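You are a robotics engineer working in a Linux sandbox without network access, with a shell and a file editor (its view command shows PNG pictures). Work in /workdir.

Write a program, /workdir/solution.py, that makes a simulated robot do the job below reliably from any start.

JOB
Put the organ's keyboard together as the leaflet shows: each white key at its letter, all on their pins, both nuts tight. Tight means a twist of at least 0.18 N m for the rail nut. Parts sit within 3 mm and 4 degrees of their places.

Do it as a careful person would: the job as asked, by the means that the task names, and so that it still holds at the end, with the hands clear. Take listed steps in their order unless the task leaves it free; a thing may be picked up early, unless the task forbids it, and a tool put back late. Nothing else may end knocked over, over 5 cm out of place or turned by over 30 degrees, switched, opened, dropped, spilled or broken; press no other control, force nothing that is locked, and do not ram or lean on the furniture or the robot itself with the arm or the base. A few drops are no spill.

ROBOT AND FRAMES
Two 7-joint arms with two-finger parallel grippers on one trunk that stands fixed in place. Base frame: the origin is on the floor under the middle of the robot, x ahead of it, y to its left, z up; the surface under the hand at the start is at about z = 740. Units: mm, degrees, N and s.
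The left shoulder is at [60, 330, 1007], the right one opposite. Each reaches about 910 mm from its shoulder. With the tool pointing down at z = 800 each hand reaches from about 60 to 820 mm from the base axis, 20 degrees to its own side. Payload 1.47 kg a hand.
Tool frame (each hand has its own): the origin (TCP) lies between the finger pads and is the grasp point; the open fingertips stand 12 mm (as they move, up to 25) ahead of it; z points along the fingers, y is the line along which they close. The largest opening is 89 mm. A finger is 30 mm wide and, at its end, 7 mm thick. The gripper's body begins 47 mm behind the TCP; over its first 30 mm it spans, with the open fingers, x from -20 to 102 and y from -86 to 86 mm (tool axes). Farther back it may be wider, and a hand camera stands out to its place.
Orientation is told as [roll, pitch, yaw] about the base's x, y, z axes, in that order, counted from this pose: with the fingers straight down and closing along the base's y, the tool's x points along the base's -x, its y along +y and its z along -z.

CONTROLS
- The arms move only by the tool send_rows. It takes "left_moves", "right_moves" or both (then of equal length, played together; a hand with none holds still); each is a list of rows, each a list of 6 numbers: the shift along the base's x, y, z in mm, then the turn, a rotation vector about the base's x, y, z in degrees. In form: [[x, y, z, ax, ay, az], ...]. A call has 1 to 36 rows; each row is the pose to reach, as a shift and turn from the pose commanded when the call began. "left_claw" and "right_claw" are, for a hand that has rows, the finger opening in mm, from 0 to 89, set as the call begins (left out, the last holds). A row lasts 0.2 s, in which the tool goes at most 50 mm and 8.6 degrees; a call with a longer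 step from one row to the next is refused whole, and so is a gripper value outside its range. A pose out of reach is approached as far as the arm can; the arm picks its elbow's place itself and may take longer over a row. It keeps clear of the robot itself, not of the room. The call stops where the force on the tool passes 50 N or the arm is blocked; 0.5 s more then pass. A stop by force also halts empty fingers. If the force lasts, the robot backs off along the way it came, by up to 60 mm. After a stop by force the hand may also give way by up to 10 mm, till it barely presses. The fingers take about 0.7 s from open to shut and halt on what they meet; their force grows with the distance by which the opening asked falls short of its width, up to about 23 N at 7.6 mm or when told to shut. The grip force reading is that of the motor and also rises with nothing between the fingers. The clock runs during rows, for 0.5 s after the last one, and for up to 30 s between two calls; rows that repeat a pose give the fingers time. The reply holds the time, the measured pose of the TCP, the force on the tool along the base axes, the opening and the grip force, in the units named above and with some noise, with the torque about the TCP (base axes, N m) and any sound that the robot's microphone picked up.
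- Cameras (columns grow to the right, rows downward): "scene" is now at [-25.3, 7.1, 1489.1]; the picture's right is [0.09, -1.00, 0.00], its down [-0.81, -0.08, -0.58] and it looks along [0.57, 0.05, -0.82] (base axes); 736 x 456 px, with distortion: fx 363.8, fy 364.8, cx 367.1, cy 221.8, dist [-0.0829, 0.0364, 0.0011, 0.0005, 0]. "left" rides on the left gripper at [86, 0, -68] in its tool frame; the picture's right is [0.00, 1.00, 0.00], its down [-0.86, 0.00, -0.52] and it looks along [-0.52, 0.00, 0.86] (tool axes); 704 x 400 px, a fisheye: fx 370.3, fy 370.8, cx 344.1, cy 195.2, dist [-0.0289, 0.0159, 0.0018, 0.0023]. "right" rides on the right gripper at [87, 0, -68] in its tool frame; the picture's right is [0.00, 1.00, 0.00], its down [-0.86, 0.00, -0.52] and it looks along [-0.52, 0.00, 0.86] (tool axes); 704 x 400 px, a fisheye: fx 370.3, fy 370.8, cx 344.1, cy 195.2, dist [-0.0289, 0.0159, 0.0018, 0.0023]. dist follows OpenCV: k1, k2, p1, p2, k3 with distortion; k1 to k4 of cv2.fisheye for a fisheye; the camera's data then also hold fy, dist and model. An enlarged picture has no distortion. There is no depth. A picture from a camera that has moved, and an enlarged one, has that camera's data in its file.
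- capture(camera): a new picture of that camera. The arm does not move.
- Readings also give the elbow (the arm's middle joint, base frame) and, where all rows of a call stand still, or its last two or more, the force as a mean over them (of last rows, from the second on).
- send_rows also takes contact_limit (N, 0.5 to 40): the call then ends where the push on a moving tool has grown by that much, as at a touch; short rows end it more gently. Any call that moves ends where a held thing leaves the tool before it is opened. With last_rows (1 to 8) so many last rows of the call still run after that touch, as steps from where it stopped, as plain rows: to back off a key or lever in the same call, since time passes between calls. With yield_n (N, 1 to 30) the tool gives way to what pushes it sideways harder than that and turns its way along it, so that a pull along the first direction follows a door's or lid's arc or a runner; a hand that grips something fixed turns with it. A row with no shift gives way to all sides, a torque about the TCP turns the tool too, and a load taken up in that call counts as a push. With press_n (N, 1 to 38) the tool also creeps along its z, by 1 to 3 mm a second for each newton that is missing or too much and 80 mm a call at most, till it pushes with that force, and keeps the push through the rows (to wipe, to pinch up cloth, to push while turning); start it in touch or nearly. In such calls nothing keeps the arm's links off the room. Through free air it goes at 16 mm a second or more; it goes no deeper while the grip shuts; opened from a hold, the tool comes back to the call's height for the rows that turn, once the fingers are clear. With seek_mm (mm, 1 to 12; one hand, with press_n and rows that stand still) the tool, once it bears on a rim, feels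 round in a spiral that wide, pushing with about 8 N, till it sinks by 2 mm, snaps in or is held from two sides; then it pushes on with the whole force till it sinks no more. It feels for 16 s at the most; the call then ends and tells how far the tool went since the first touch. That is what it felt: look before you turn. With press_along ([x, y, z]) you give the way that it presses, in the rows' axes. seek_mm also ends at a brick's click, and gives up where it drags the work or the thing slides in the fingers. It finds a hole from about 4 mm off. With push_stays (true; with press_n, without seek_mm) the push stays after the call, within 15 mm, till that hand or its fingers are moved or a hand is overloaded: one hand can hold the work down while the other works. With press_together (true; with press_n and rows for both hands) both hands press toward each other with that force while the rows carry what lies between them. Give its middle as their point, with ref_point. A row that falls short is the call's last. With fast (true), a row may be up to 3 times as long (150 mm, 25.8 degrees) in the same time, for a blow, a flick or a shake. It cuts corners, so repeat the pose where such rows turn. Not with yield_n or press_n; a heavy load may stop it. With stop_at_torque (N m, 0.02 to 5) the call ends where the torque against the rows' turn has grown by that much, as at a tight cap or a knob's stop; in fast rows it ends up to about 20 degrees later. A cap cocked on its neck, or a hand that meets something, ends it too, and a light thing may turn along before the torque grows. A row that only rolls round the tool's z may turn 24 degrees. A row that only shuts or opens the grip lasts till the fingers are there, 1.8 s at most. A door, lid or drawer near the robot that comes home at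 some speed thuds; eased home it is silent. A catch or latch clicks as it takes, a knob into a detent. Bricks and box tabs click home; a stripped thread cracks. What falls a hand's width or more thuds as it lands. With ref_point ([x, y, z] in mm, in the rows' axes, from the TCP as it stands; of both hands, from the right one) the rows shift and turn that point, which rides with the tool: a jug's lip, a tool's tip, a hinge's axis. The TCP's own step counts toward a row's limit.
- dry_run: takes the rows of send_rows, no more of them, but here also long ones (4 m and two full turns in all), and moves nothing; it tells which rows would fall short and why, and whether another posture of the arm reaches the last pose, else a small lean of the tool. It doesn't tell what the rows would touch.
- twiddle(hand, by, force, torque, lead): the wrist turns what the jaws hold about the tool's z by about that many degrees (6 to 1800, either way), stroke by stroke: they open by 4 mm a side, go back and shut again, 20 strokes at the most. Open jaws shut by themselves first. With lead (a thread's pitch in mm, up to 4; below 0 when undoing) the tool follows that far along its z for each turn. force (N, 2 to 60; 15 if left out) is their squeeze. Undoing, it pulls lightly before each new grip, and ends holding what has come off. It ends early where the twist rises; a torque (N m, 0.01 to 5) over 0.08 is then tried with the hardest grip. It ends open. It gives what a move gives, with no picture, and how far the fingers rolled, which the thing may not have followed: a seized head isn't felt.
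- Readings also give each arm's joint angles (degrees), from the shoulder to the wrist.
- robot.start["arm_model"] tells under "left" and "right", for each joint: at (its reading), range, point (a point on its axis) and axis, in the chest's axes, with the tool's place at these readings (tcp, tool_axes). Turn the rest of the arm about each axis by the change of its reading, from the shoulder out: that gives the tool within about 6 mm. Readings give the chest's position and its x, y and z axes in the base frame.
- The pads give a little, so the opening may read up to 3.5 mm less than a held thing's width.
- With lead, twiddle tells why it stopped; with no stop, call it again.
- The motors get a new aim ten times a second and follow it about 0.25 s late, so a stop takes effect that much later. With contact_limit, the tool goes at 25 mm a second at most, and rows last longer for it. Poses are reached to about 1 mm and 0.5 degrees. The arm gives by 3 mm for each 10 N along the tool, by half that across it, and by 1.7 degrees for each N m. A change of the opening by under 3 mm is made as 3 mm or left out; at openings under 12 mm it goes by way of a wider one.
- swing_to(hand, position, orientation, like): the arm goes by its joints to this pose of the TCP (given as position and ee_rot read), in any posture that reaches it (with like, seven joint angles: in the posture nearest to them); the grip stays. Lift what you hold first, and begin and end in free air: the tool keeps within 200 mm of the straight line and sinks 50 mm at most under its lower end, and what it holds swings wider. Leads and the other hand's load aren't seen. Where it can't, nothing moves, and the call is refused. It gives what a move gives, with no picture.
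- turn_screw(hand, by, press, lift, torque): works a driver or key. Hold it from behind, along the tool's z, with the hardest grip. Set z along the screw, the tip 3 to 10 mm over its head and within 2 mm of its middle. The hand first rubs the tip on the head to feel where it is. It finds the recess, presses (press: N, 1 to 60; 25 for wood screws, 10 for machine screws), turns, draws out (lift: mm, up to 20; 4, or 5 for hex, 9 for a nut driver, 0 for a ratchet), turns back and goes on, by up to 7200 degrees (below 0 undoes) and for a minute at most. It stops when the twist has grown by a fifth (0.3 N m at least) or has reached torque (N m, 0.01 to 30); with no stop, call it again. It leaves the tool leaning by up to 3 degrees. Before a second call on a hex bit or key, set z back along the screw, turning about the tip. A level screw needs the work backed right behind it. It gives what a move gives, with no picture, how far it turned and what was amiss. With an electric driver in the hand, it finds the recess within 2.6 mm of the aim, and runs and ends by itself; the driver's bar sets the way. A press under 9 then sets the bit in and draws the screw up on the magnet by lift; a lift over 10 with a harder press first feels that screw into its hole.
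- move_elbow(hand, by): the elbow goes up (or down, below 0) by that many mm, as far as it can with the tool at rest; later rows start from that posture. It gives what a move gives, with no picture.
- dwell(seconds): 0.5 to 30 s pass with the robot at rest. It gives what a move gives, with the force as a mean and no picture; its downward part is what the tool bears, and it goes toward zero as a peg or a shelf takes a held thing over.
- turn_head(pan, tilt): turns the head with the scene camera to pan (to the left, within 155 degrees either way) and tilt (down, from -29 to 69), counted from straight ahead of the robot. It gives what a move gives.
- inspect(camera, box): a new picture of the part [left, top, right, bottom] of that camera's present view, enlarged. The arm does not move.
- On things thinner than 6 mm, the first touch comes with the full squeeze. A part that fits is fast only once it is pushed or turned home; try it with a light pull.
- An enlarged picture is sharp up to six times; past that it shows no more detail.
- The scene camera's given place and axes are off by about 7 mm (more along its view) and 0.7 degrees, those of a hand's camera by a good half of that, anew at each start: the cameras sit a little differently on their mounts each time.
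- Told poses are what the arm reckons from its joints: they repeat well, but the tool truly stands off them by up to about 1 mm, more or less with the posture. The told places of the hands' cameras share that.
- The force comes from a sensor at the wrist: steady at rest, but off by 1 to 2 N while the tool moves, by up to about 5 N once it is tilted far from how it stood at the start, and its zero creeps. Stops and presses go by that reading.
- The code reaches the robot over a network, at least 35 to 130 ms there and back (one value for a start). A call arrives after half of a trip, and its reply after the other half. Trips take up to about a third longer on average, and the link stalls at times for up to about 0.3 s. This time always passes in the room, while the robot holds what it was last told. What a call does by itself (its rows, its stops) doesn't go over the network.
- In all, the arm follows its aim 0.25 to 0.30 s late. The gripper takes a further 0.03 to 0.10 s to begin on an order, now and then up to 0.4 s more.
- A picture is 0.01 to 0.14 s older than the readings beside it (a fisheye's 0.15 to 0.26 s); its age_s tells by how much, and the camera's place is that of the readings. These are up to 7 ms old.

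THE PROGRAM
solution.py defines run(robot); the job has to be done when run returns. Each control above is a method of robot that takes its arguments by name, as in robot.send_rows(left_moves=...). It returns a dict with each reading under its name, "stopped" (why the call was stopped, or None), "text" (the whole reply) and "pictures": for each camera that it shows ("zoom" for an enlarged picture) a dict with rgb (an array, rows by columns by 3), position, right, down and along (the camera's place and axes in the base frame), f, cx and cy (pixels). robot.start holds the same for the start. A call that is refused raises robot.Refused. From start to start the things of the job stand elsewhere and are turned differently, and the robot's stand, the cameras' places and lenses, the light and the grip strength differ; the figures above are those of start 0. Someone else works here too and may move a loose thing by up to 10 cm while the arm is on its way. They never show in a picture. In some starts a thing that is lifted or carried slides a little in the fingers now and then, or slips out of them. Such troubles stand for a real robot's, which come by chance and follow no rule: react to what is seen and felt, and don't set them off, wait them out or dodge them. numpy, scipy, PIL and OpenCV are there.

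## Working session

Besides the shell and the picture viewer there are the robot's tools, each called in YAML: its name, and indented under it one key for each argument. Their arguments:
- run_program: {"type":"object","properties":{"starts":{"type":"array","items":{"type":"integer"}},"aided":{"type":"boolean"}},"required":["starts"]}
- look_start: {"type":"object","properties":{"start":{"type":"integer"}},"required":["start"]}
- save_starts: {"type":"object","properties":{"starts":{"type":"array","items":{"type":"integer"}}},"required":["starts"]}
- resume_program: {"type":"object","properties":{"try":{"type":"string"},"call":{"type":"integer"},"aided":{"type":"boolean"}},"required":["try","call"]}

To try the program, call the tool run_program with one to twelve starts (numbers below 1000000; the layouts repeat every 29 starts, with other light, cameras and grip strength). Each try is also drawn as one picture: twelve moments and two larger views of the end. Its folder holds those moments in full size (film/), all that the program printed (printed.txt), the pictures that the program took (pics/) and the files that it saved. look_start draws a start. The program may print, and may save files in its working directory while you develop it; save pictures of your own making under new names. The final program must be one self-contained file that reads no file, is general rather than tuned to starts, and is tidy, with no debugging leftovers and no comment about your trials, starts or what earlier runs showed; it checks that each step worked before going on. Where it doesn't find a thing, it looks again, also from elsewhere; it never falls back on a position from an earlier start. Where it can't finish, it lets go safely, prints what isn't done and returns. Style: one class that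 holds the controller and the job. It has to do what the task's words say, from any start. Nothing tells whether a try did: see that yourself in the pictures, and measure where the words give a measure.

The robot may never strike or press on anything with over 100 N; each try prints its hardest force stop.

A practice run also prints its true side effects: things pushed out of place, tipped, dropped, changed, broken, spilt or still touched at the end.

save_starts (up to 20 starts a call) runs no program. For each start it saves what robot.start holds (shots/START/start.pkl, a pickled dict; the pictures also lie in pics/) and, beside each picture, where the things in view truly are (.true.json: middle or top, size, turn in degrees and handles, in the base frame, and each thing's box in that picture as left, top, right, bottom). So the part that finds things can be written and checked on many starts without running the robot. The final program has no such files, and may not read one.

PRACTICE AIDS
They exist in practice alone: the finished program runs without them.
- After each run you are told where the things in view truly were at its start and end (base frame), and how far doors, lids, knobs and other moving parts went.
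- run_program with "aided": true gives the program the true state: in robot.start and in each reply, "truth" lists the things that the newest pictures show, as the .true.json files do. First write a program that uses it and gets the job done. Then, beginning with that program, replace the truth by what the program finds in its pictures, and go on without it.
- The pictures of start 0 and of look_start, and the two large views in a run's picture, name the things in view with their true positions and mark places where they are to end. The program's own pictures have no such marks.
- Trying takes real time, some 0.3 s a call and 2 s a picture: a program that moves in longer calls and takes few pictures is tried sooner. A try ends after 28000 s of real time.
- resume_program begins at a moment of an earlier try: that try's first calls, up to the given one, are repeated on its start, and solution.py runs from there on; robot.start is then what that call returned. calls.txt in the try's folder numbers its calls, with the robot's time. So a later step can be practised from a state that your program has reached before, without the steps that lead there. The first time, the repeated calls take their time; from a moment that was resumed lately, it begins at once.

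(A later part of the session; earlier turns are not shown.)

```bash
cd /workdir; cat src/a_geometry.py src/b_models.py
```

```text
"""Assembles the organ's keyboard: white keys, black keys, front strip, rail and two nuts.

The head camera finds the parts, the hand cameras measure them by fitting edge models to the
pictures, and every part is checked on its seat before the next one is fetched.
Poses are 4 x 4 matrices; units are mm, degrees, N and N m.
"""
import bisect
import contextlib
import functools
import itertools
from collections import Counter
from types import SimpleNamespace as Record

import cv2
import numpy as np
from scipy import ndimage, optimize
from scipy.spatial import ConvexHull, KDTree
from scipy.spatial.transform import Rotation

Trouble = RuntimeError


# ---------------------------------------------------------------- geometry

def frame(shift=(0, 0, 0), turn=(0, 0, 0)):
    pose = np.eye(4)
    pose[:3, :3] = Rotation.from_rotvec(turn, degrees=True).as_matrix()
    pose[:3, 3] = shift
    return pose


def flat(x=0.0, y=0.0, z=0.0, yaw=0.0):
    return frame((x, y, z), (0, 0, yaw))


def from_axes(position, x_axis, y_axis, z_axis):
    u, _, vt = np.linalg.svd(np.array([x_axis, y_axis, z_axis], float).T)
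    pose = frame(position)
    pose[:3, :3] = u @ vt
    return pose


def inverse(pose):
    return np.linalg.inv(pose)


def carry(pose, points):
    return np.asarray(points, float) @ pose[:3, :3].T + pose[:3, 3]


def shifted(pose, shift):
    return frame(shift) @ pose


def raised(pose, height):
    return shifted(pose, (0, 0, height))


def turn_of(pose):
    return Rotation.from_matrix(pose[:3, :3]).as_rotvec(degrees=True)


def yaw_of(pose):
    return np.degrees(np.arctan2(pose[1, 0], pose[0, 0]))


def step_between(start, end):
    """Shift and rotation vector from start to end, in the base's axes."""
    return np.r_[end[:3, 3] - start[:3, 3], turn_of(end @ inverse(start))]


def apart(first, second):
    step = step_between(first, second)
    return np.linalg.norm(step[:3]), np.linalg.norm(step[3:])


def nudged(pose, change, pivot):
    """The pose after a small shift and a turn about pivot, all in its own axes."""
    return pose @ frame(pivot + change[:3], change[3:]) @ frame(-pivot)


def rolled(pose, angle, pivot):
    return nudged(pose, np.array([0, 0, 0, angle, 0, 0]), pivot)


def unit(vector):
    return vector / np.linalg.norm(vector, axis=-1, keepdims=True)


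def span(low, high, step):
    return np.linspace(low, high, int(np.ceil((high - low) / step)) + 1)


def around(reach, step):
    return span(-reach, reach, step)


# ---------------------------------------------------------------- models

def ring(outline, z):
    return np.c_[np.array(outline, float), np.full(len(outline), z)]


def rectangle(x0, x1, y0, y1):
    return [(x0, y0), (x1, y0), (x1, y1), (x0, y1)]


def polygon(x, y, radius, sides=12):
    angles = (np.arange(sides) + 0.5) * 2 * np.pi / sides
    return np.c_[x + radius * np.cos(angles), y + radius * np.sin(angles)]


def loop(points):
    return list(zip(points, np.roll(points, -1, axis=0)))


def prism(outline, z0, z1):
    low, high = ring(outline, z0), ring(outline, z1)
    return loop(low) + loop(high) + list(zip(low, high))


def block(x0, x1, y0, y1, z0, z1):
    return np.r_[ring(rectangle(x0, x1, y0, y1), z0), ring(rectangle(x0, x1, y0, y1), z1)]


def skin(low, high, spacing):
    """Points all over a box, each with the outward direction of its face."""
    rows = []
    for axis, side in itertools.product(range(3), (-1, 1)):
        ranges = [span(a, b, spacing) for a, b in zip(low, high)]
        ranges[axis] = [(low if side < 0 else high)[axis]]
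        rows += [(*point, *side * np.eye(3)[axis]) for point in itertools.product(*ranges)]
    return np.array(rows)


def upward(points):
    return np.c_[points, np.tile((0, 0, 1), (len(points), 1))]


def make_shape(edges, solids, spacing=4.0):
    """Edge points to fit, convex solids that hide things, and boxes and skin points that collide."""
    points, directions = [np.zeros((0, 3))], [np.zeros((0, 3))]
    for start, end in edges:
        length = np.linalg.norm(end - start)
        if length > 1:
            count = max(1, round(1.6 * np.sqrt(length)))
            points.append(np.linspace(start, end, count + 2)[1:-1])
            directions.append(np.tile((end - start) / length, (count, 1)))
    low = np.array([solid.min(0) for solid in solids])
    high = np.array([solid.max(0) for solid in solids])
    return Record(points=np.concatenate(points), directions=np.concatenate(directions),
                  solids=solids, planes=[ConvexHull(solid).equations for solid in solids],
                  centres=(low + high) / 2, halves=(high - low) / 2, corners=np.concatenate(solids),
                  middle=(low.min(0) + high.max(0)) / 2, size=high.max(0) - low.min(0),
                  skin=np.concatenate([skin(a, b, spacing) for a, b in zip(low, high)]))


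def top_side(shape, pose):
    """Points on those faces of a thing that look up."""
    return carry(pose, shape.skin[shape.skin[:, 3:] @ pose[2, :3] > 0.3, :3])


def distances(points, shape, pose):
    """How far points are from the boxes round a thing's solids."""
    outside = np.maximum(abs(carry(inverse(pose), points)[:, None] - shape.centres) - shape.halves, 0)
    return np.sqrt(np.einsum('ijk,ijk->ij', outside, outside).min(1))


def white_key(head_middle, tail):
    """Origin under the rear hole, x from head to tail; tail is half the tail's width."""
    right, left = head_middle - 11.25, head_middle + 11.25
    outline = np.array([(-161, right), (-111.7, right), (-111.7, -tail), (10, -tail),
                        (10, tail), (-111.7, tail), (-111.7, left), (-161, left)])
    wood = ring([(-26.5, -tail), (10, -tail), (10, tail), (-26.5, tail)], 17.7)
    edges = (loop(ring(np.minimum(outline, (-26.5, 99)), 18.4)) + loop(ring(outline, 0))
             + list(zip(ring(outline, 0), ring(outline, 17.7))) + list(zip(wood, wood[1:]))
             + loop(ring(rectangle(-2.4, 2.4, -2, 2), 17.7)))
    return make_shape(edges, [block(-161, -111.7, right, left, 0, 18.4),
                              block(-161, -26.5, -tail, tail, 0, 18.4),
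                              block(-30, 10, -tail, tail, 0, 17.7)])


def black_key():
    foot, top = ring(rectangle(-110.2, -27.8, -5.3, 5.3), 17.8), ring(rectangle(-106, -28, -4.95, 4.95), 28.9)
    edges = (prism(rectangle(-110, 9.8, -5.87, 5.87), 0, 17.8) + loop(top) + list(zip(foot, top))
             + loop(ring(rectangle(-2.5, 2.5, -2.2, 2.2), 17.8)))
    return make_shape(edges, [block(-110, 9.8, -5.87, 5.87, 0, 17.8), np.r_[foot, top]])


def rail():
    edges = prism(rectangle(-126, 126, -8.8, 8.8), 0, 11.7)
    for x in (-112.3, 112.3):
        edges += loop(ring(polygon(x, 0, 4.1), 11.7))
    return make_shape(edges, [block(-126, 126, -8.8, 8.8, 0, 11.7)])


def strip():
    return make_shape(prism(rectangle(-110, 110, -5, 5), 0, 22), [block(-110, 110, -5, 5, 0, 22)])


def nut():
    knob, collar, hole = (polygon(0, 0, radius) for radius in (12.7, 7.5, 3.1))
    edges = [edge for outline, z in ((knob, 5), (knob, 16), (hole, 16), (collar, 0), (hole, 0))
             for edge in loop(ring(outline, z))]
    shape = make_shape(edges, [np.r_[ring(knob, 5), ring(knob, 16)], np.r_[ring(collar, 0), ring(collar, 5)]])
    shape.skin = shape.skin[np.hypot(*shape.skin[:, :2].T) < 13.5]
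    return shape


def bed():
    """Origin at table level under the middle of the rear pins, x away from the player."""
    edges = prism(rectangle(-183.6, 29.4, -127.6, 127.6), 0, 12)
    solids = [block(-183.6, 29.4, -127.6, 127.6, 0, 12), block(-91, -68, -149, 149, 0, 7)]
    for x0, x1 in ((-156, -76), (-14.5, 14)):
        edges += loop(ring(rectangle(x0, x1, -96, 96), FELT))
        solids.append(block(x0, x1, -96, 96, 12, FELT))
    front_post = [(-181.8, 98.5), (-174.6, 98.5), (-174.6, 110.7), (-163.3, 110.7),
                  (-163.3, 98.5), (-156.2, 98.5), (-156.2, 125.8), (-181.8, 125.8)]
    for side in (1, -1):
        edges += prism(np.multiply(front_post, (1, side)), 12, 34.4)
        edges += prism(np.multiply(rectangle(-31.7, 15.7, 98.7, 125.7), (1, side)), 12, POST_TOP)
        solids += [solid * (1, side, 1) for solid in (
            block(-181.8, -174.6, 98.5, 125.8, 12, 34.4), block(-163.3, -156.2, 98.5, 125.8, 12, 34.4),
            block(-181.8, -156.2, 110.7, 125.8, 12, 34.4), block(-31.7, 15.7, 98.7, 125.7, 12, POST_TOP),
            block(STUD_X - 3, STUD_X + 3, STUD_Y - 3, STUD_Y + 3, POST_TOP, STUD_TOP))]
    shape = make_shape(edges, solids, spacing=6)
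    pins = [ring([(x, y) for y in around(87, 4)], z) for x, z in ((0, PIN_TOP), (-90, 32), (-128, 32))]
    studs = [(STUD_X, y, z) for y in (-STUD_Y, STUD_Y) for z in span(POST_TOP, STUD_TOP, 5)]
    shape.skin = np.r_[shape.skin, upward(np.concatenate([*pins, studs]))]
    return shape


def leaflet():
    """Origin in the middle of its foot; it leans back along x."""
    face = np.array([(0, -210, 0), (0, 210, 0), (148, 210, 258), (148, -210, 258)], float)
    shape = make_shape(loop(face), [np.r_[face, face + (3, 0, 0)]], spacing=500)
    slope = span(0, 1, 0.035)
    shape.skin = upward([(148 * u, y, 258 * u) for u in slope for y in around(210, 10)]
                        + [(148 * u, y, z) for u in slope for y in (-210, 210) for z in np.arange(0, 258 * u, 12)])
    return shape


def tips_ahead(opening):
    """How far the fingertips stand ahead of the TCP."""
    return np.sqrt(60 ** 2 - (opening / 2 - 7.5) ** 2) - 34.9


@functools.lru_cache(maxsize=None)
def gripper(opening):
    tip, pad = tips_ahead(opening), opening / 2
    finger = [block(-15, 15, pad, pad + 7.5, tip - 9, tip), block(-15, 15, pad, pad + 13, tip - 25, tip - 9),
              block(-15, 15, pad, pad + 26, tip - 45, tip - 25), block(-20, 20, pad, pad + 45, -77, -20)]
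    body = [block(-30, 30, -60, 60, -200, -47), block(65, 108, -22, 22, -105, -47),
            block(-65, -30, -22, 22, -122, -78), block(-50, 50, -50, 50, -300, -120)]
    shape = make_shape([], finger + [solid * (1, -1, 1) for solid in finger] + body, spacing=12)
    shape.planes = shape.planes[:9]
    return shape


TABLE = 740.0
FELT, PIN_TOP, POST_TOP, RAIL_TOP, THREAD_TOP, STUD_TOP = 21.5, 46.5, 41.6, 53.3, 60.0, 73.5
STUD_X, STUD_Y = -15.9, 111.9
BED, LEAFLET = bed(), leaflet()

# White keys by letter: y of the rear pin and half the tail's width. The shape tells the letter.
WHITE_KEYS = {'C': (86.78, 6.73), 'D': (58.75, 6.73), 'E': (30.72, 6.73), 'F': (16.85, 6.15),
              'G': (-10.04, 6.15), 'A': (-36.95, 6.15), 'B': (-63.85, 6.15), 'wide C': (-82.25, 11.25)}
BLACK_PINS = (72.76, 44.74, 3.4, -23.5, -50.4)
PLAIN_BARS = ('strip', 'rail')

# Each kind of part: its shape, and where along it the fingers may take it, the steadiest place first.
KINDS = {name: Record(shape=white_key(82.25 - 23.5 * place - pin, tail),
                      holds=(-80, -68, -92, -55, -42, -25, -8, -140))
         for place, (name, (pin, tail)) in enumerate(WHITE_KEYS.items())}
KINDS.update(
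    black=Record(shape=black_key(), holds=(-60, -72, -46, -88, -98, -8, 2)),
    strip=Record(shape=strip(), holds=(0, 20, -20, 40, -40, 70, -70, 95, -95)),
    rail=Record(shape=rail(), holds=(0, 25, -25, 50, -50, 75, -75, 105, -105)),
    nut=Record(shape=nut(), holds=(0,)))


# ---------------------------------------------------------------- the arms

SHOULDERS = {'left': np.array([60, 330, 1007.0]), 'right': np.array([60, -330, 1007.0])}
OTHER = {'left': 'right', 'right': 'left'}
DOWN = np.diag([-1.0, 1.0, -1.0, 1.0])
HAND_CAMERA = from_axes((86, 0, -68), (0, 1, 0), (-0.8565, 0, -0.516), (-0.516, 0, 0.8565))
MOST_STRETCH, MOST_TWIST = 646, 166


def arm_plane(hand, position, pointing):
    """The outward direction across the tool, and how far the arm is stretched."""
    wrist = position - 247 * pointing - SHOULDERS[hand]
    along = wrist @ pointing
    across = wrist - along * pointing
    return unit(across), np.hypot(along, np.linalg.norm(across) - 76)


def twist_of(hand, tool):
    """The last joint's share of a tool pose: 0 with the camera outward."""
    outward, _ = arm_plane(hand, tool[:3, 3], tool[:3, 2])
    return np.degrees(np.arctan2(np.cross(outward, tool[:3, 0]) @ tool[:3, 2], outward @ tool[:3, 0]))


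def stretch_of(hand, tool):
    return arm_plane(hand, tool[:3, 3], tool[:3, 2])[1]


def bend_of(hand, tool):
    """How far the wrist is from straight, where it turns wildly. A backward bend lies beyond that and counts as 0."""
    outward, stretch = arm_plane(hand, tool[:3, 3], tool[:3, 2])
    x, y, z = unit(tool[:3, 3] - 247 * tool[:3, 2] - 76 * outward - SHOULDERS[hand])
    slope = np.arccos(min(1, (351 ** 2 + stretch ** 2 - 298 ** 2) / (2 * 351 * stretch))) - np.arcsin(z)
    forearm = flat(yaw=np.degrees(np.arctan2(y, x))) @ frame(turn=(0, np.degrees(slope) + 12.7, 0))
    along, aside, up = tool[:3, 2] @ forearm[:3, :3]
    return np.degrees(np.arctan2(np.hypot(aside, min(up, 0)), along))


def reaches(hand, tool, spare=6):
    return stretch_of(hand, tool) < MOST_STRETCH - spare and abs(twist_of(hand, tool)) < MOST_TWIST - spare


def within_reach(hand, tool):
    """The pose drawn toward the shoulder as far as it takes to keep the elbow from passing straight."""
    inward = unit(SHOULDERS[hand] - carry(tool, (0, 0, -247)))
    return shifted(tool, inward * max(0, stretch_of(hand, tool) - MOST_STRETCH - 3))


def tool_pose(hand, position, pointing, twist):
    outward, _ = arm_plane(hand, position, pointing)
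    x_axis = Rotation.from_rotvec(pointing * twist, degrees=True).apply(outward)
    return from_axes(position, x_axis, np.cross(pointing, x_axis), pointing)


def resting(hand):
    return tool_pose(hand, SHOULDERS[hand] + (200, 0, 230), DOWN[:3, 2], 0)


def glide(hand, start, end, stride=40.0):
    """Poses along a straight way, turning the wrist through the middle of its range."""
    twists = twist_of(hand, start), twist_of(hand, end)
    count = max(1, int(np.ceil(apart(start, end)[0] / stride)))
    while True:
        poses = [start]
        for u in np.arange(1, count) / count:
            blend = start * (1 - u) + end * u
            poses.append(tool_pose(hand, blend[:3, 3], unit(blend[:3, 2]), np.interp(u, (0, 1), twists)))
        poses.append(end)
        widest = max(apart(a, b)[1] for a, b in zip(poses, poses[1:]))
        if widest < 8:
            return poses[1:]
        count = max(count + 1, int(count * widest / 8))
```

```bash
cd /workdir; cat src/c_vision.py src/d_finding.py
```

```text
# ---------------------------------------------------------------- fitting models to pictures

def make_view(picture, hands=(), fisheye=None):
    """An enlarged picture, its camera, and the grippers that may be in it as (shape, pose).

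    A fisheye's enlargement is padded to a square; all that lies outside the camera's own frame is left out.
    """
    view = Record(rgb=np.asarray(picture['rgb'], np.float32), f=picture['f'], hands=hands, fisheye=fisheye,
                  centre=np.array([picture['cx'], picture['cy']]),
                  pose=from_axes(picture['position'], picture['right'], picture['down'], picture['along']))
    if fisheye:
        outside = ~in_picture(view, np.indices(view.rgb.shape[1::-1]).T)
        nearest_inside = ndimage.distance_transform_edt(outside, return_distances=False, return_indices=True)
        view.rgb = view.rgb[tuple(nearest_inside)]
    return view


def stitch(views, f):
    """One picture from several that were taken from one place; later ones lie on top."""
    whole = views[0]
    size = np.ceil(np.array(whole.rgb.shape[1::-1]) * f / whole.f).astype(int)
    result = Record(rgb=np.zeros((size[1], size[0], 3), np.float32), f=f, hands=whole.hands, fisheye=None,
                    centre=whole.centre * f / whole.f, pose=whole.pose)
    for view in views:
        warp = np.c_[np.eye(2) * f / view.f, result.centre - view.centre * f / view.f]
        inside = np.pad(np.ones(np.subtract(view.rgb.shape[:2], 6), np.uint8), 3)
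        covered = cv2.warpAffine(inside, warp, size, flags=cv2.INTER_NEAREST) > 0
        result.rgb[covered] = cv2.warpAffine(view.rgb, warp, size, flags=cv2.INTER_CUBIC)[covered]
    result.rgb.clip(0, 255, out=result.rgb)
    return result


def to_pixels(view, in_camera):
    return view.f * in_camera[..., :2] / np.maximum(in_camera[..., 2:], 1) + view.centre


def project(view, points):
    return to_pixels(view, carry(inverse(view.pose), points))


def on_level(view, pixels, z):
    rays = np.c_[(np.asarray(pixels, float) - view.centre) / view.f, np.ones(len(pixels))] @ view.pose[:3, :3].T
    return view.pose[:3, 3] + rays * (z - view.pose[2, 3]) / np.minimum(rays[:, 2:], -1e-3)


def sample(image, pixels):
    pixels = pixels.astype(np.float32)
    return cv2.remap(image, pixels[..., 0], pixels[..., 1], cv2.INTER_LINEAR, borderMode=cv2.BORDER_REPLICATE)


def fisheye_pixels(lens, slopes):
    """Where rays of these slopes fall in a fisheye's own picture."""
    radius = np.linalg.norm(slopes, axis=-1, keepdims=True) + 1e-9
    angle = np.arctan(radius)
    bent = angle * np.polyval([*lens['dist'][::-1], 1], angle ** 2)
    return slopes * bent / radius * (lens['f'], lens['fy']) + (lens['cx'], lens['cy'])


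def in_picture(view, pixels, border=0):
    def within(rgb, spots):
        return ((spots >= border) & (spots <= np.subtract(rgb.shape[1::-1], border + 1))).all(-1)

    lens, inside = view.fisheye, within(view.rgb, pixels)
    return inside & within(lens['rgb'], fisheye_pixels(lens, (pixels - view.centre) / view.f)) if lens else inside


def hidden(view, points, things):
    """Which points lie behind the solids of the things, given as (shape, pose)."""
    covered = np.zeros(len(points), bool)
    for shape, pose in things:
        back = inverse(pose)
        local, eye = carry(back, points), carry(back, view.pose[:3, 3])
        for planes in shape.planes:
            depth = local @ planes[:, :3].T + planes[:, 3] + 0.15
            slope = (eye - local) @ planes[:, :3].T
            cut = -depth / np.where(abs(slope) < 1e-9, 1e-9, slope)
            enter, leave = np.where(slope < 0, cut, 0).max(1), np.where(slope >= 0, cut, 1).min(1)
            covered |= np.maximum(enter, 0) < np.minimum(leave, 1)
    return covered


def visible_edges(view, shape, pose, blockers):
    points = carry(pose, shape.points)
    seen = in_picture(view, project(view, points), 4) & (carry(inverse(view.pose), points)[:, 2] > 20)
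    seen[seen] = ~hidden(view, points[seen], [(shape, pose), *view.hands, *blockers])
    return shape.points[seen], shape.directions[seen]


def edge_normals(view, to_camera, points, directions):
    pixels = to_pixels(view, carry(to_camera, points))
    tangents = unit(to_pixels(view, carry(to_camera, points + 0.1 * directions)) - pixels + 1e-12)
    return pixels, tangents, tangents[:, ::-1] * (1, -1)


def edge_maps(rgb, blur):
    """How edge-like each pixel is, for eight directions of the edge's normal."""
    smooth = cv2.GaussianBlur(rgb, (0, 0), 1)
    light = smooth.mean(2) + 25
    dx, dy = (cv2.Sobel(smooth, -1, *order, scale=1 / 8) for order in ((1, 0), (0, 1)))
    xx, xy, yy = (dx * dx).sum(2), (dx * dy).sum(2), (dy * dy).sum(2)
    strength = np.sqrt(xx + yy) / light
    strength = strength ** 2 / (strength ** 2 + 0.07 ** 2)
    angle = np.arctan2(2 * xy, xx - yy) / 2
    return np.array([cv2.GaussianBlur(strength * np.cos(angle - k * np.pi / 8) ** 12, (0, 0), blur)
                     for k in range(8)], np.float32)


def search(views, shape, pose, blockers, offsets):
    """The pose whose edges match best among all combinations of six lists of offsets."""
    shifts = np.array(list(itertools.product(*offsets[:3])), float)
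    turns = np.array(list(itertools.product(*offsets[3:])), float)
    stride = max([np.diff(values[:2])[0] for values in offsets[:3] if len(values) > 1] + [1])
    scores = np.zeros((len(turns), len(shifts)))
    for view in views:
        points, directions = visible_edges(view, shape, pose, blockers)
        if len(points) < 8:
            continue
        every = slice(None, None, max(1, len(points) // 130))
        points, directions = points[every], directions[every]
        to_camera = inverse(view.pose) @ pose
        normals = edge_normals(view, to_camera, points, directions)[2]
        bins = np.rint(np.arctan2(normals[:, 1], normals[:, 0]) * 8 / np.pi).astype(int) % 8
        moved = (shifts @ to_camera[:3, :3].T).astype(np.float32)[:, None]
        turned = [carry(nudged(to_camera, np.r_[0, 0, 0, turn], shape.middle), points) for turn in turns]
        pixels = np.array([to_pixels(view, moved + each) for each in turned], np.float32)
        pixels = np.rint(pixels).clip(0, np.subtract(view.rgb.shape[1::-1], 1)).astype(np.int32)
        (left, top), (right, bottom) = pixels.min((0, 1, 2)), pixels.max((0, 1, 2))
        scale = view.f / np.linalg.norm(carry(to_camera, points.mean(0)))
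        maps = edge_maps(view.rgb[top:bottom + 1, left:right + 1], max(1.0, 0.5 * stride * scale))
        scores += maps[bins, pixels[..., 1] - top, pixels[..., 0] - left].mean(2)
    if not scores.any():
        return pose
    turn, shift = np.unravel_index(scores.argmax(), scores.shape)
    return nudged(pose, np.r_[shifts[shift], turns[turn]], shape.middle)


def nearest_edges(view, pixels, tangents, normals, reach):
    """Sub-pixel distance along each normal to a picture edge, and that edge's weight."""
    steps = np.arange(-reach - 2, reach + 2.1, 0.5)
    across = pixels[:, None] + steps[:, None] * normals[:, None]
    profile = np.mean([sample(view.rgb, across + k * tangents[:, None]) for k in range(-2, 3)], axis=0)
    slope = 2 * np.linalg.norm(ndimage.gaussian_filter1d(profile, 1.4, axis=1, order=1), axis=2)
    contrast = slope / (ndimage.gaussian_filter1d(profile.mean(2), 3, axis=1) + 30)
    peaks = (slope >= np.roll(slope, 1, 1)) & (slope > np.roll(slope, -1, 1)) & (abs(steps) <= reach)
    merit = np.where(peaks & (contrast > 0.025), np.sqrt(contrast) * np.exp(-(steps / reach) ** 2), 0)
    row, best = np.arange(len(pixels)), merit.argmax(1).clip(1, len(steps) - 2)
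    before, peak, after = (slope[row, best + k] for k in (-1, 0, 1))
    distance = steps[best] + 0.25 * ((before - after) / np.minimum(before - 2 * peak + after, -1e-6)).clip(-1, 1)
    return distance, np.minimum(contrast[row, best] / 0.1, 1) * (merit.max(1) > 0)


def edge_errors(view, shape, pose, points, directions, reach):
    """For model edge points: the distance to the picture's edge, its weight, and how the pose changes it."""
    to_camera = inverse(view.pose) @ pose
    pixels, tangents, normals = edge_normals(view, to_camera, points, directions)
    local = carry(to_camera, points)
    pull = np.c_[normals, -(normals * local[:, :2]).sum(1) / local[:, 2]] * view.f / local[:, 2:]
    pull = pull @ to_camera[:3, :3]
    jacobian = np.c_[pull, np.radians(np.cross(points - shape.middle, pull))]
    return *nearest_edges(view, pixels, tangents, normals, reach), jacobian


def fit(views, shape, pose, blockers, leeway, reaches=(6, 4, 3, 2, 2), expected=None):
    """Refines a pose on the pictures' edges. Leeway is its likely error from the expected pose.

    Returns the pose, the share of the visible model edges that the pictures bear out,
    and how many edge points were visible.
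    """
    expected = pose if expected is None else expected
    stiffness = np.diag(1 / np.square(leeway))
    for index, reach in enumerate((*reaches, 2)):
        if index in (0, len(reaches) - 1):
            edges = [(view, *visible_edges(view, shape, pose, blockers)) for view in views]
        errors = [edge_errors(view, shape, pose, points, directions, reach)
                  for view, points, directions in edges if len(points) >= 8]
        if not errors:
            return Record(pose=pose, support=0.0, seen=0)
        distance, weight, jacobian = (np.concatenate(column) for column in zip(*errors))
        if index == len(reaches):
            return Record(pose=pose, support=np.mean(weight * np.exp(-(distance / 0.9) ** 2)), seen=len(weight))
        weight = weight / (1 + (distance / (0.25 * reach)) ** 2) / 1.5
        drift = inverse(pose) @ expected
        drift = np.r_[carry(drift, shape.middle) - shape.middle, turn_of(drift)]
        change = np.linalg.solve(stiffness + jacobian.T @ (jacobian * weight[:, None]),
                                 stiffness @ drift + jacobian.T @ (weight * distance))
        pose = nudged(pose, change, shape.middle)


# ---------------------------------------------------------------- finding things on the table

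CELL = 3.0
GRID = np.stack(np.meshgrid(np.arange(150, 1250, CELL), np.arange(-900, 1000, CELL), indexing='ij'), -1)
PART_LEVEL = TABLE + 16
STILL = (0,)


def top_view(view, z):
    points = np.dstack([GRID, np.full(GRID.shape[:2], z)])
    pixels = project(view, points)
    return sample(cv2.GaussianBlur(view.rgb, (0, 0), 1), pixels), in_picture(view, pixels)


def cells(points):
    """Column and row of points in a top view."""
    return np.rint((np.asarray(points)[..., :2] - GRID[0, 0]) / CELL)[..., ::-1].astype(np.int32)


def blobs(mask, opening):
    """The connected pieces of a mask that are at least opening cells wide, largest first."""
    mask = cv2.morphologyEx(mask.astype(np.uint8), cv2.MORPH_OPEN, np.ones((opening, opening), np.uint8))
    count, labels, stats, _ = cv2.connectedComponentsWithStats(mask)
    return (labels == label for label in sorted(range(1, count), key=lambda label: -stats[label, 4]))


def shadow_of(view, things, z, margin):
    """The cells of a top view at height z that the things cover in the picture."""
    mask = np.zeros(GRID.shape[:2], np.uint8)
    for shape, pose in things:
        for solid in shape.solids:
            local = carry(inverse(view.pose) @ pose, solid)
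            ahead, houses_camera = local[local[:, 2] > 10], np.linalg.norm(local.mean(0)) < 30
            if len(ahead) and not houses_camera:
                corners = on_level(view, to_pixels(view, ahead), z).clip(-5000, 5000)
                cv2.fillConvexPoly(mask, cv2.convexHull(cells(corners)), 1)
    return cv2.dilate(mask, np.ones((2 * margin + 1,) * 2, np.uint8)) > 0


def tones(rgb, seen):
    """Lightness and warmth as logarithms against the blue table top nearby, and where that top is."""
    logs = np.log(rgb + 8)
    light, warmth = logs.mean(2), logs[..., 0] - logs[..., 2]
    bare = seen & (warmth < min(-0.05, 0.4 * np.percentile(warmth[seen], 10)))
    if bare.sum() < 100:
        raise Trouble('the table top is not in view')
    bare &= abs(light - np.median(light[bare])) < 0.9
    weight = cv2.blur(bare.astype(np.float32), (51, 51)) + 1e-3
    light, warmth = (tone - (cv2.blur(tone * bare, (51, 51)) + 1e-3 * np.median(tone[bare])) / weight
                     for tone in (light, warmth))
    return light, warmth, bare


def find_table(view):
    """The table top's lowest and highest x and y."""
    top = GRID[next(blobs(tones(*top_view(view, TABLE))[2], 5))]
    return np.percentile(top, 0.3, axis=0), np.percentile(top, 99.7, axis=0)


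def find_bed(view):
    rgb, seen = top_view(view, TABLE + FELT)
    red = seen & (rgb[..., 0] > 2.2 * rgb[..., 1]) & (rgb[..., 0] > 50)
    red = cv2.morphologyEx(red.astype(np.uint8), cv2.MORPH_CLOSE, np.ones((5, 5), np.uint8))
    for felt in itertools.islice(blobs(red, 7), 6):
        (x, y), sides, angle = cv2.minAreaRect(GRID[felt].astype(np.float32))
        if abs(max(sides) - 190) < 30 and abs(min(sides) - 78) < 25:
            pose = flat(x, y, TABLE, (angle + 45) % 90 - 45) @ flat(116)
            offsets = around(9, 1.5), around(9, 1.5), around(12, 4), STILL, STILL, around(3, 1)
            found = fit([view], BED, search([view], BED, pose, [], offsets), [], (10, 10, 10, 1, 1, 2))
            if found.support > 0.3:
                return found.pose
    raise Trouble('the organ is not in view')


def find_leaflet(view, bed_pose):
    rgb, seen = top_view(view, TABLE)
    light, warmth, _ = tones(rgb, seen)
    behind = (GRID[..., 0] > bed_pose[0, 3] - 80) & (abs(GRID[..., 1] - bed_pose[1, 3]) < 480)
    paper = (seen & behind & (light > 0.5) & (warmth < 0.9)).astype(np.uint8)
    paper = ndimage.binary_fill_holes(cv2.morphologyEx(paper, cv2.MORPH_CLOSE, np.ones((3, 3), np.uint8)))
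    blank = Record(**{**vars(view), 'rgb': cv2.morphologyEx(view.rgb, cv2.MORPH_CLOSE, np.ones((9, 9), np.uint8))})
    for sheet in itertools.islice(blobs(paper, 9), 2):
        points = GRID[sheet]
        left, right = (points[np.argmax(points @ (-1, side))] for side in (0.7, -0.7))
        pose = flat(*(left + right) / 2, TABLE, np.degrees(np.arctan2(right[0] - left[0], left[1] - right[1])))
        if abs(np.linalg.norm(left - right) - LEAFLET.size[1]) < 70:
            offsets = around(24, 3), around(24, 3), STILL, STILL, STILL, around(6, 1)
            pose = search([blank], LEAFLET, pose, [(BED, bed_pose)], offsets)
            return fit([blank], LEAFLET, pose, [(BED, bed_pose)], (10, 10, 3, 0.5, 2, 3)).pose
    raise Trouble('the leaflet is not in view')


def best_bar(evidence, length, width):
    """Where and how turned a bar covers most evidence: share, x, y, yaw."""
    best, half = (0, 0, 0, 0), int(length / 2 / CELL) + 2
    evidence = cv2.GaussianBlur(evidence.astype(np.float32), (0, 0), 1)
    for yaw in range(0, 180, 5) if length > 2 * width else STILL:
        along, across = np.tensordot(flat(yaw=-yaw)[:2, :2], np.mgrid[-half:half + 1, -half:half + 1] * CELL, 1)
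        kernel = ((abs(along) <= length / 2) & (abs(across) <= width / 2)).astype(np.float32)
        _, share, _, (column, row) = cv2.minMaxLoc(cv2.filter2D(evidence, -1, kernel / kernel.sum()))
        best = max(best, (share, *GRID[row, column], yaw))
    return best


def match(view, names, middle, blockers, reach):
    """Fits each of the named kinds on the table round a pose of their middle; best first."""
    along, across, swing = reach
    leeway = (8, 8, 0.5, 0.4, 0.2, 5) if view.fisheye else (8, 8, 1.5, 0.4, 0.4, 5)
    offsets = around(along, 1.5), around(across, 1.5), STILL, STILL, STILL, around(swing, 1.5)
    fits = []
    for name in names:
        shape = KINDS[name].shape
        pose = search([view], shape, middle @ frame(-shape.middle * (1, 1, 0)), blockers, offsets)
        found = fit([view], shape, pose, blockers, leeway)
        found.name = name
        fits.append(found)
    return sorted(fits, key=lambda found: -found.support)


def middle_of(name, pose):
    return pose @ frame(KINDS[name].shape.middle * (1, 1, 0))


def centre_of(part):
    return carry(part.pose, KINDS[part.name].shape.middle)


def stands_on_table(pose):
    return pose[2, 2] > 0.998 and abs(pose[2, 3] - TABLE) < 4


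def near_each_other(part, other):
    return distances(top_side(KINDS[part.name].shape, part.pose)[::7], KINDS[other.name].shape, other.pose).min() < 40


def solids_of(parts):
    return [(KINDS[part.name].shape, part.pose) for part in parts]


def find_alike(view, names, count, evidence, blockers):
    """Up to count parts of kinds that look alike, tried where the evidence for them is strongest."""
    length = min(KINDS[name].shape.size[0] for name in names)
    width = 20 if length < 50 else 11
    evidence, found = evidence.copy(), []
    for _ in range(2 * count + 3):
        share, x, y, yaw = best_bar(evidence, length, width)
        if share < (0.3 if len(found) < count else 0.8):
            break
        guesses = [flat(x, y, TABLE, yaw + turn) for turn in ((0, 180) if 100 < length < 200 else STILL)]
        reach = (30, 18, 4.5) if length > 200 else (15, 13.5, 6)
        best = max((match(view, names, guess, blockers + solids_of(found), reach)[0] for guess in guesses),
                   key=lambda each: each.support)
        covered = shadow_of(view, solids_of([best]), PART_LEVEL, 0)
        if best.support > 0.42 and covered.any() and evidence[covered].mean() > 0.25:
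            found.append(best)
            evidence[shadow_of(view, solids_of([best]), PART_LEVEL, 2)] = 0
        else:
            ends = cells(carry(guesses[0], [(-length / 2, 0, 0), (length / 2, 0, 0)])).tolist()
            cv2.line(evidence, *ends, 0, int(width / CELL) + 3)
    return sorted(found, key=lambda each: -each.support)[:count]


def ramp(tone, low, high):
    return np.clip((tone - low) / (high - low), 0, 1).astype(np.float32)


def table_top(view, things, table):
    """The top view's tones, how unlike the bare table each cell looks, and the cells that no known thing covers."""
    rgb, seen = top_view(view, PART_LEVEL)
    light, warmth, _ = tones(rgb, seen)
    inside = ((GRID > table[0] + 15) & (GRID < table[1] - 15)).all(2)
    return Record(light=light, warmth=warmth,
                  foreign=np.maximum(ramp(abs(light), 0.1, 0.5), ramp(abs(warmth), 0.08, 0.35)),
                  free=seen & inside & ~shadow_of(view, [*view.hands, *things], PART_LEVEL, 2))


def find_parts(view, wanted, things, table):
    """The parts of the names wanted that stand upright on the table, and points on whatever else stands about."""
    top = table_top(view, things, table)
    free, foreign = top.free, top.foreign
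    brown = ramp(top.warmth, 0.35, 0.65) * ramp(top.light, 0.4, 0.1)
    looks = ((WHITE_KEYS, ramp(top.light, 0.25, 0.55)), (PLAIN_BARS, brown),
             (('black',), foreign * (1 - 0.6 * brown) * ramp(top.light, 0.3, 0.1)), (('nut',), foreign))
    parts, bulky = [], np.zeros_like(free)
    for names, evidence in looks:
        if 'nut' in names:
            bulky = functools.reduce(np.logical_or, blobs(free & (foreign > 0.7), 16), bulky)
            free &= ~ndimage.binary_dilation(bulky, iterations=6)
        alike = [name for name in wanted if name in names]
        if alike:
            parts += find_alike(view, sorted(set(alike)), len(alike), evidence * free, things + solids_of(parts))
            free &= ~shadow_of(view, solids_of(parts), PART_LEVEL, 2)
    return parts, ring(GRID[::2, ::2][bulky[::2, ::2]], TABLE + 75)


def odd_patches(view, things, table):
    """Points on each patch of the table that is neither bare nor a known thing, the largest first."""
    top = table_top(view, things, table)
    return [ring(GRID[patch], PART_LEVEL) for patch in itertools.islice(blobs(top.free & (top.foreign > 0.6), 3), 12)]
```

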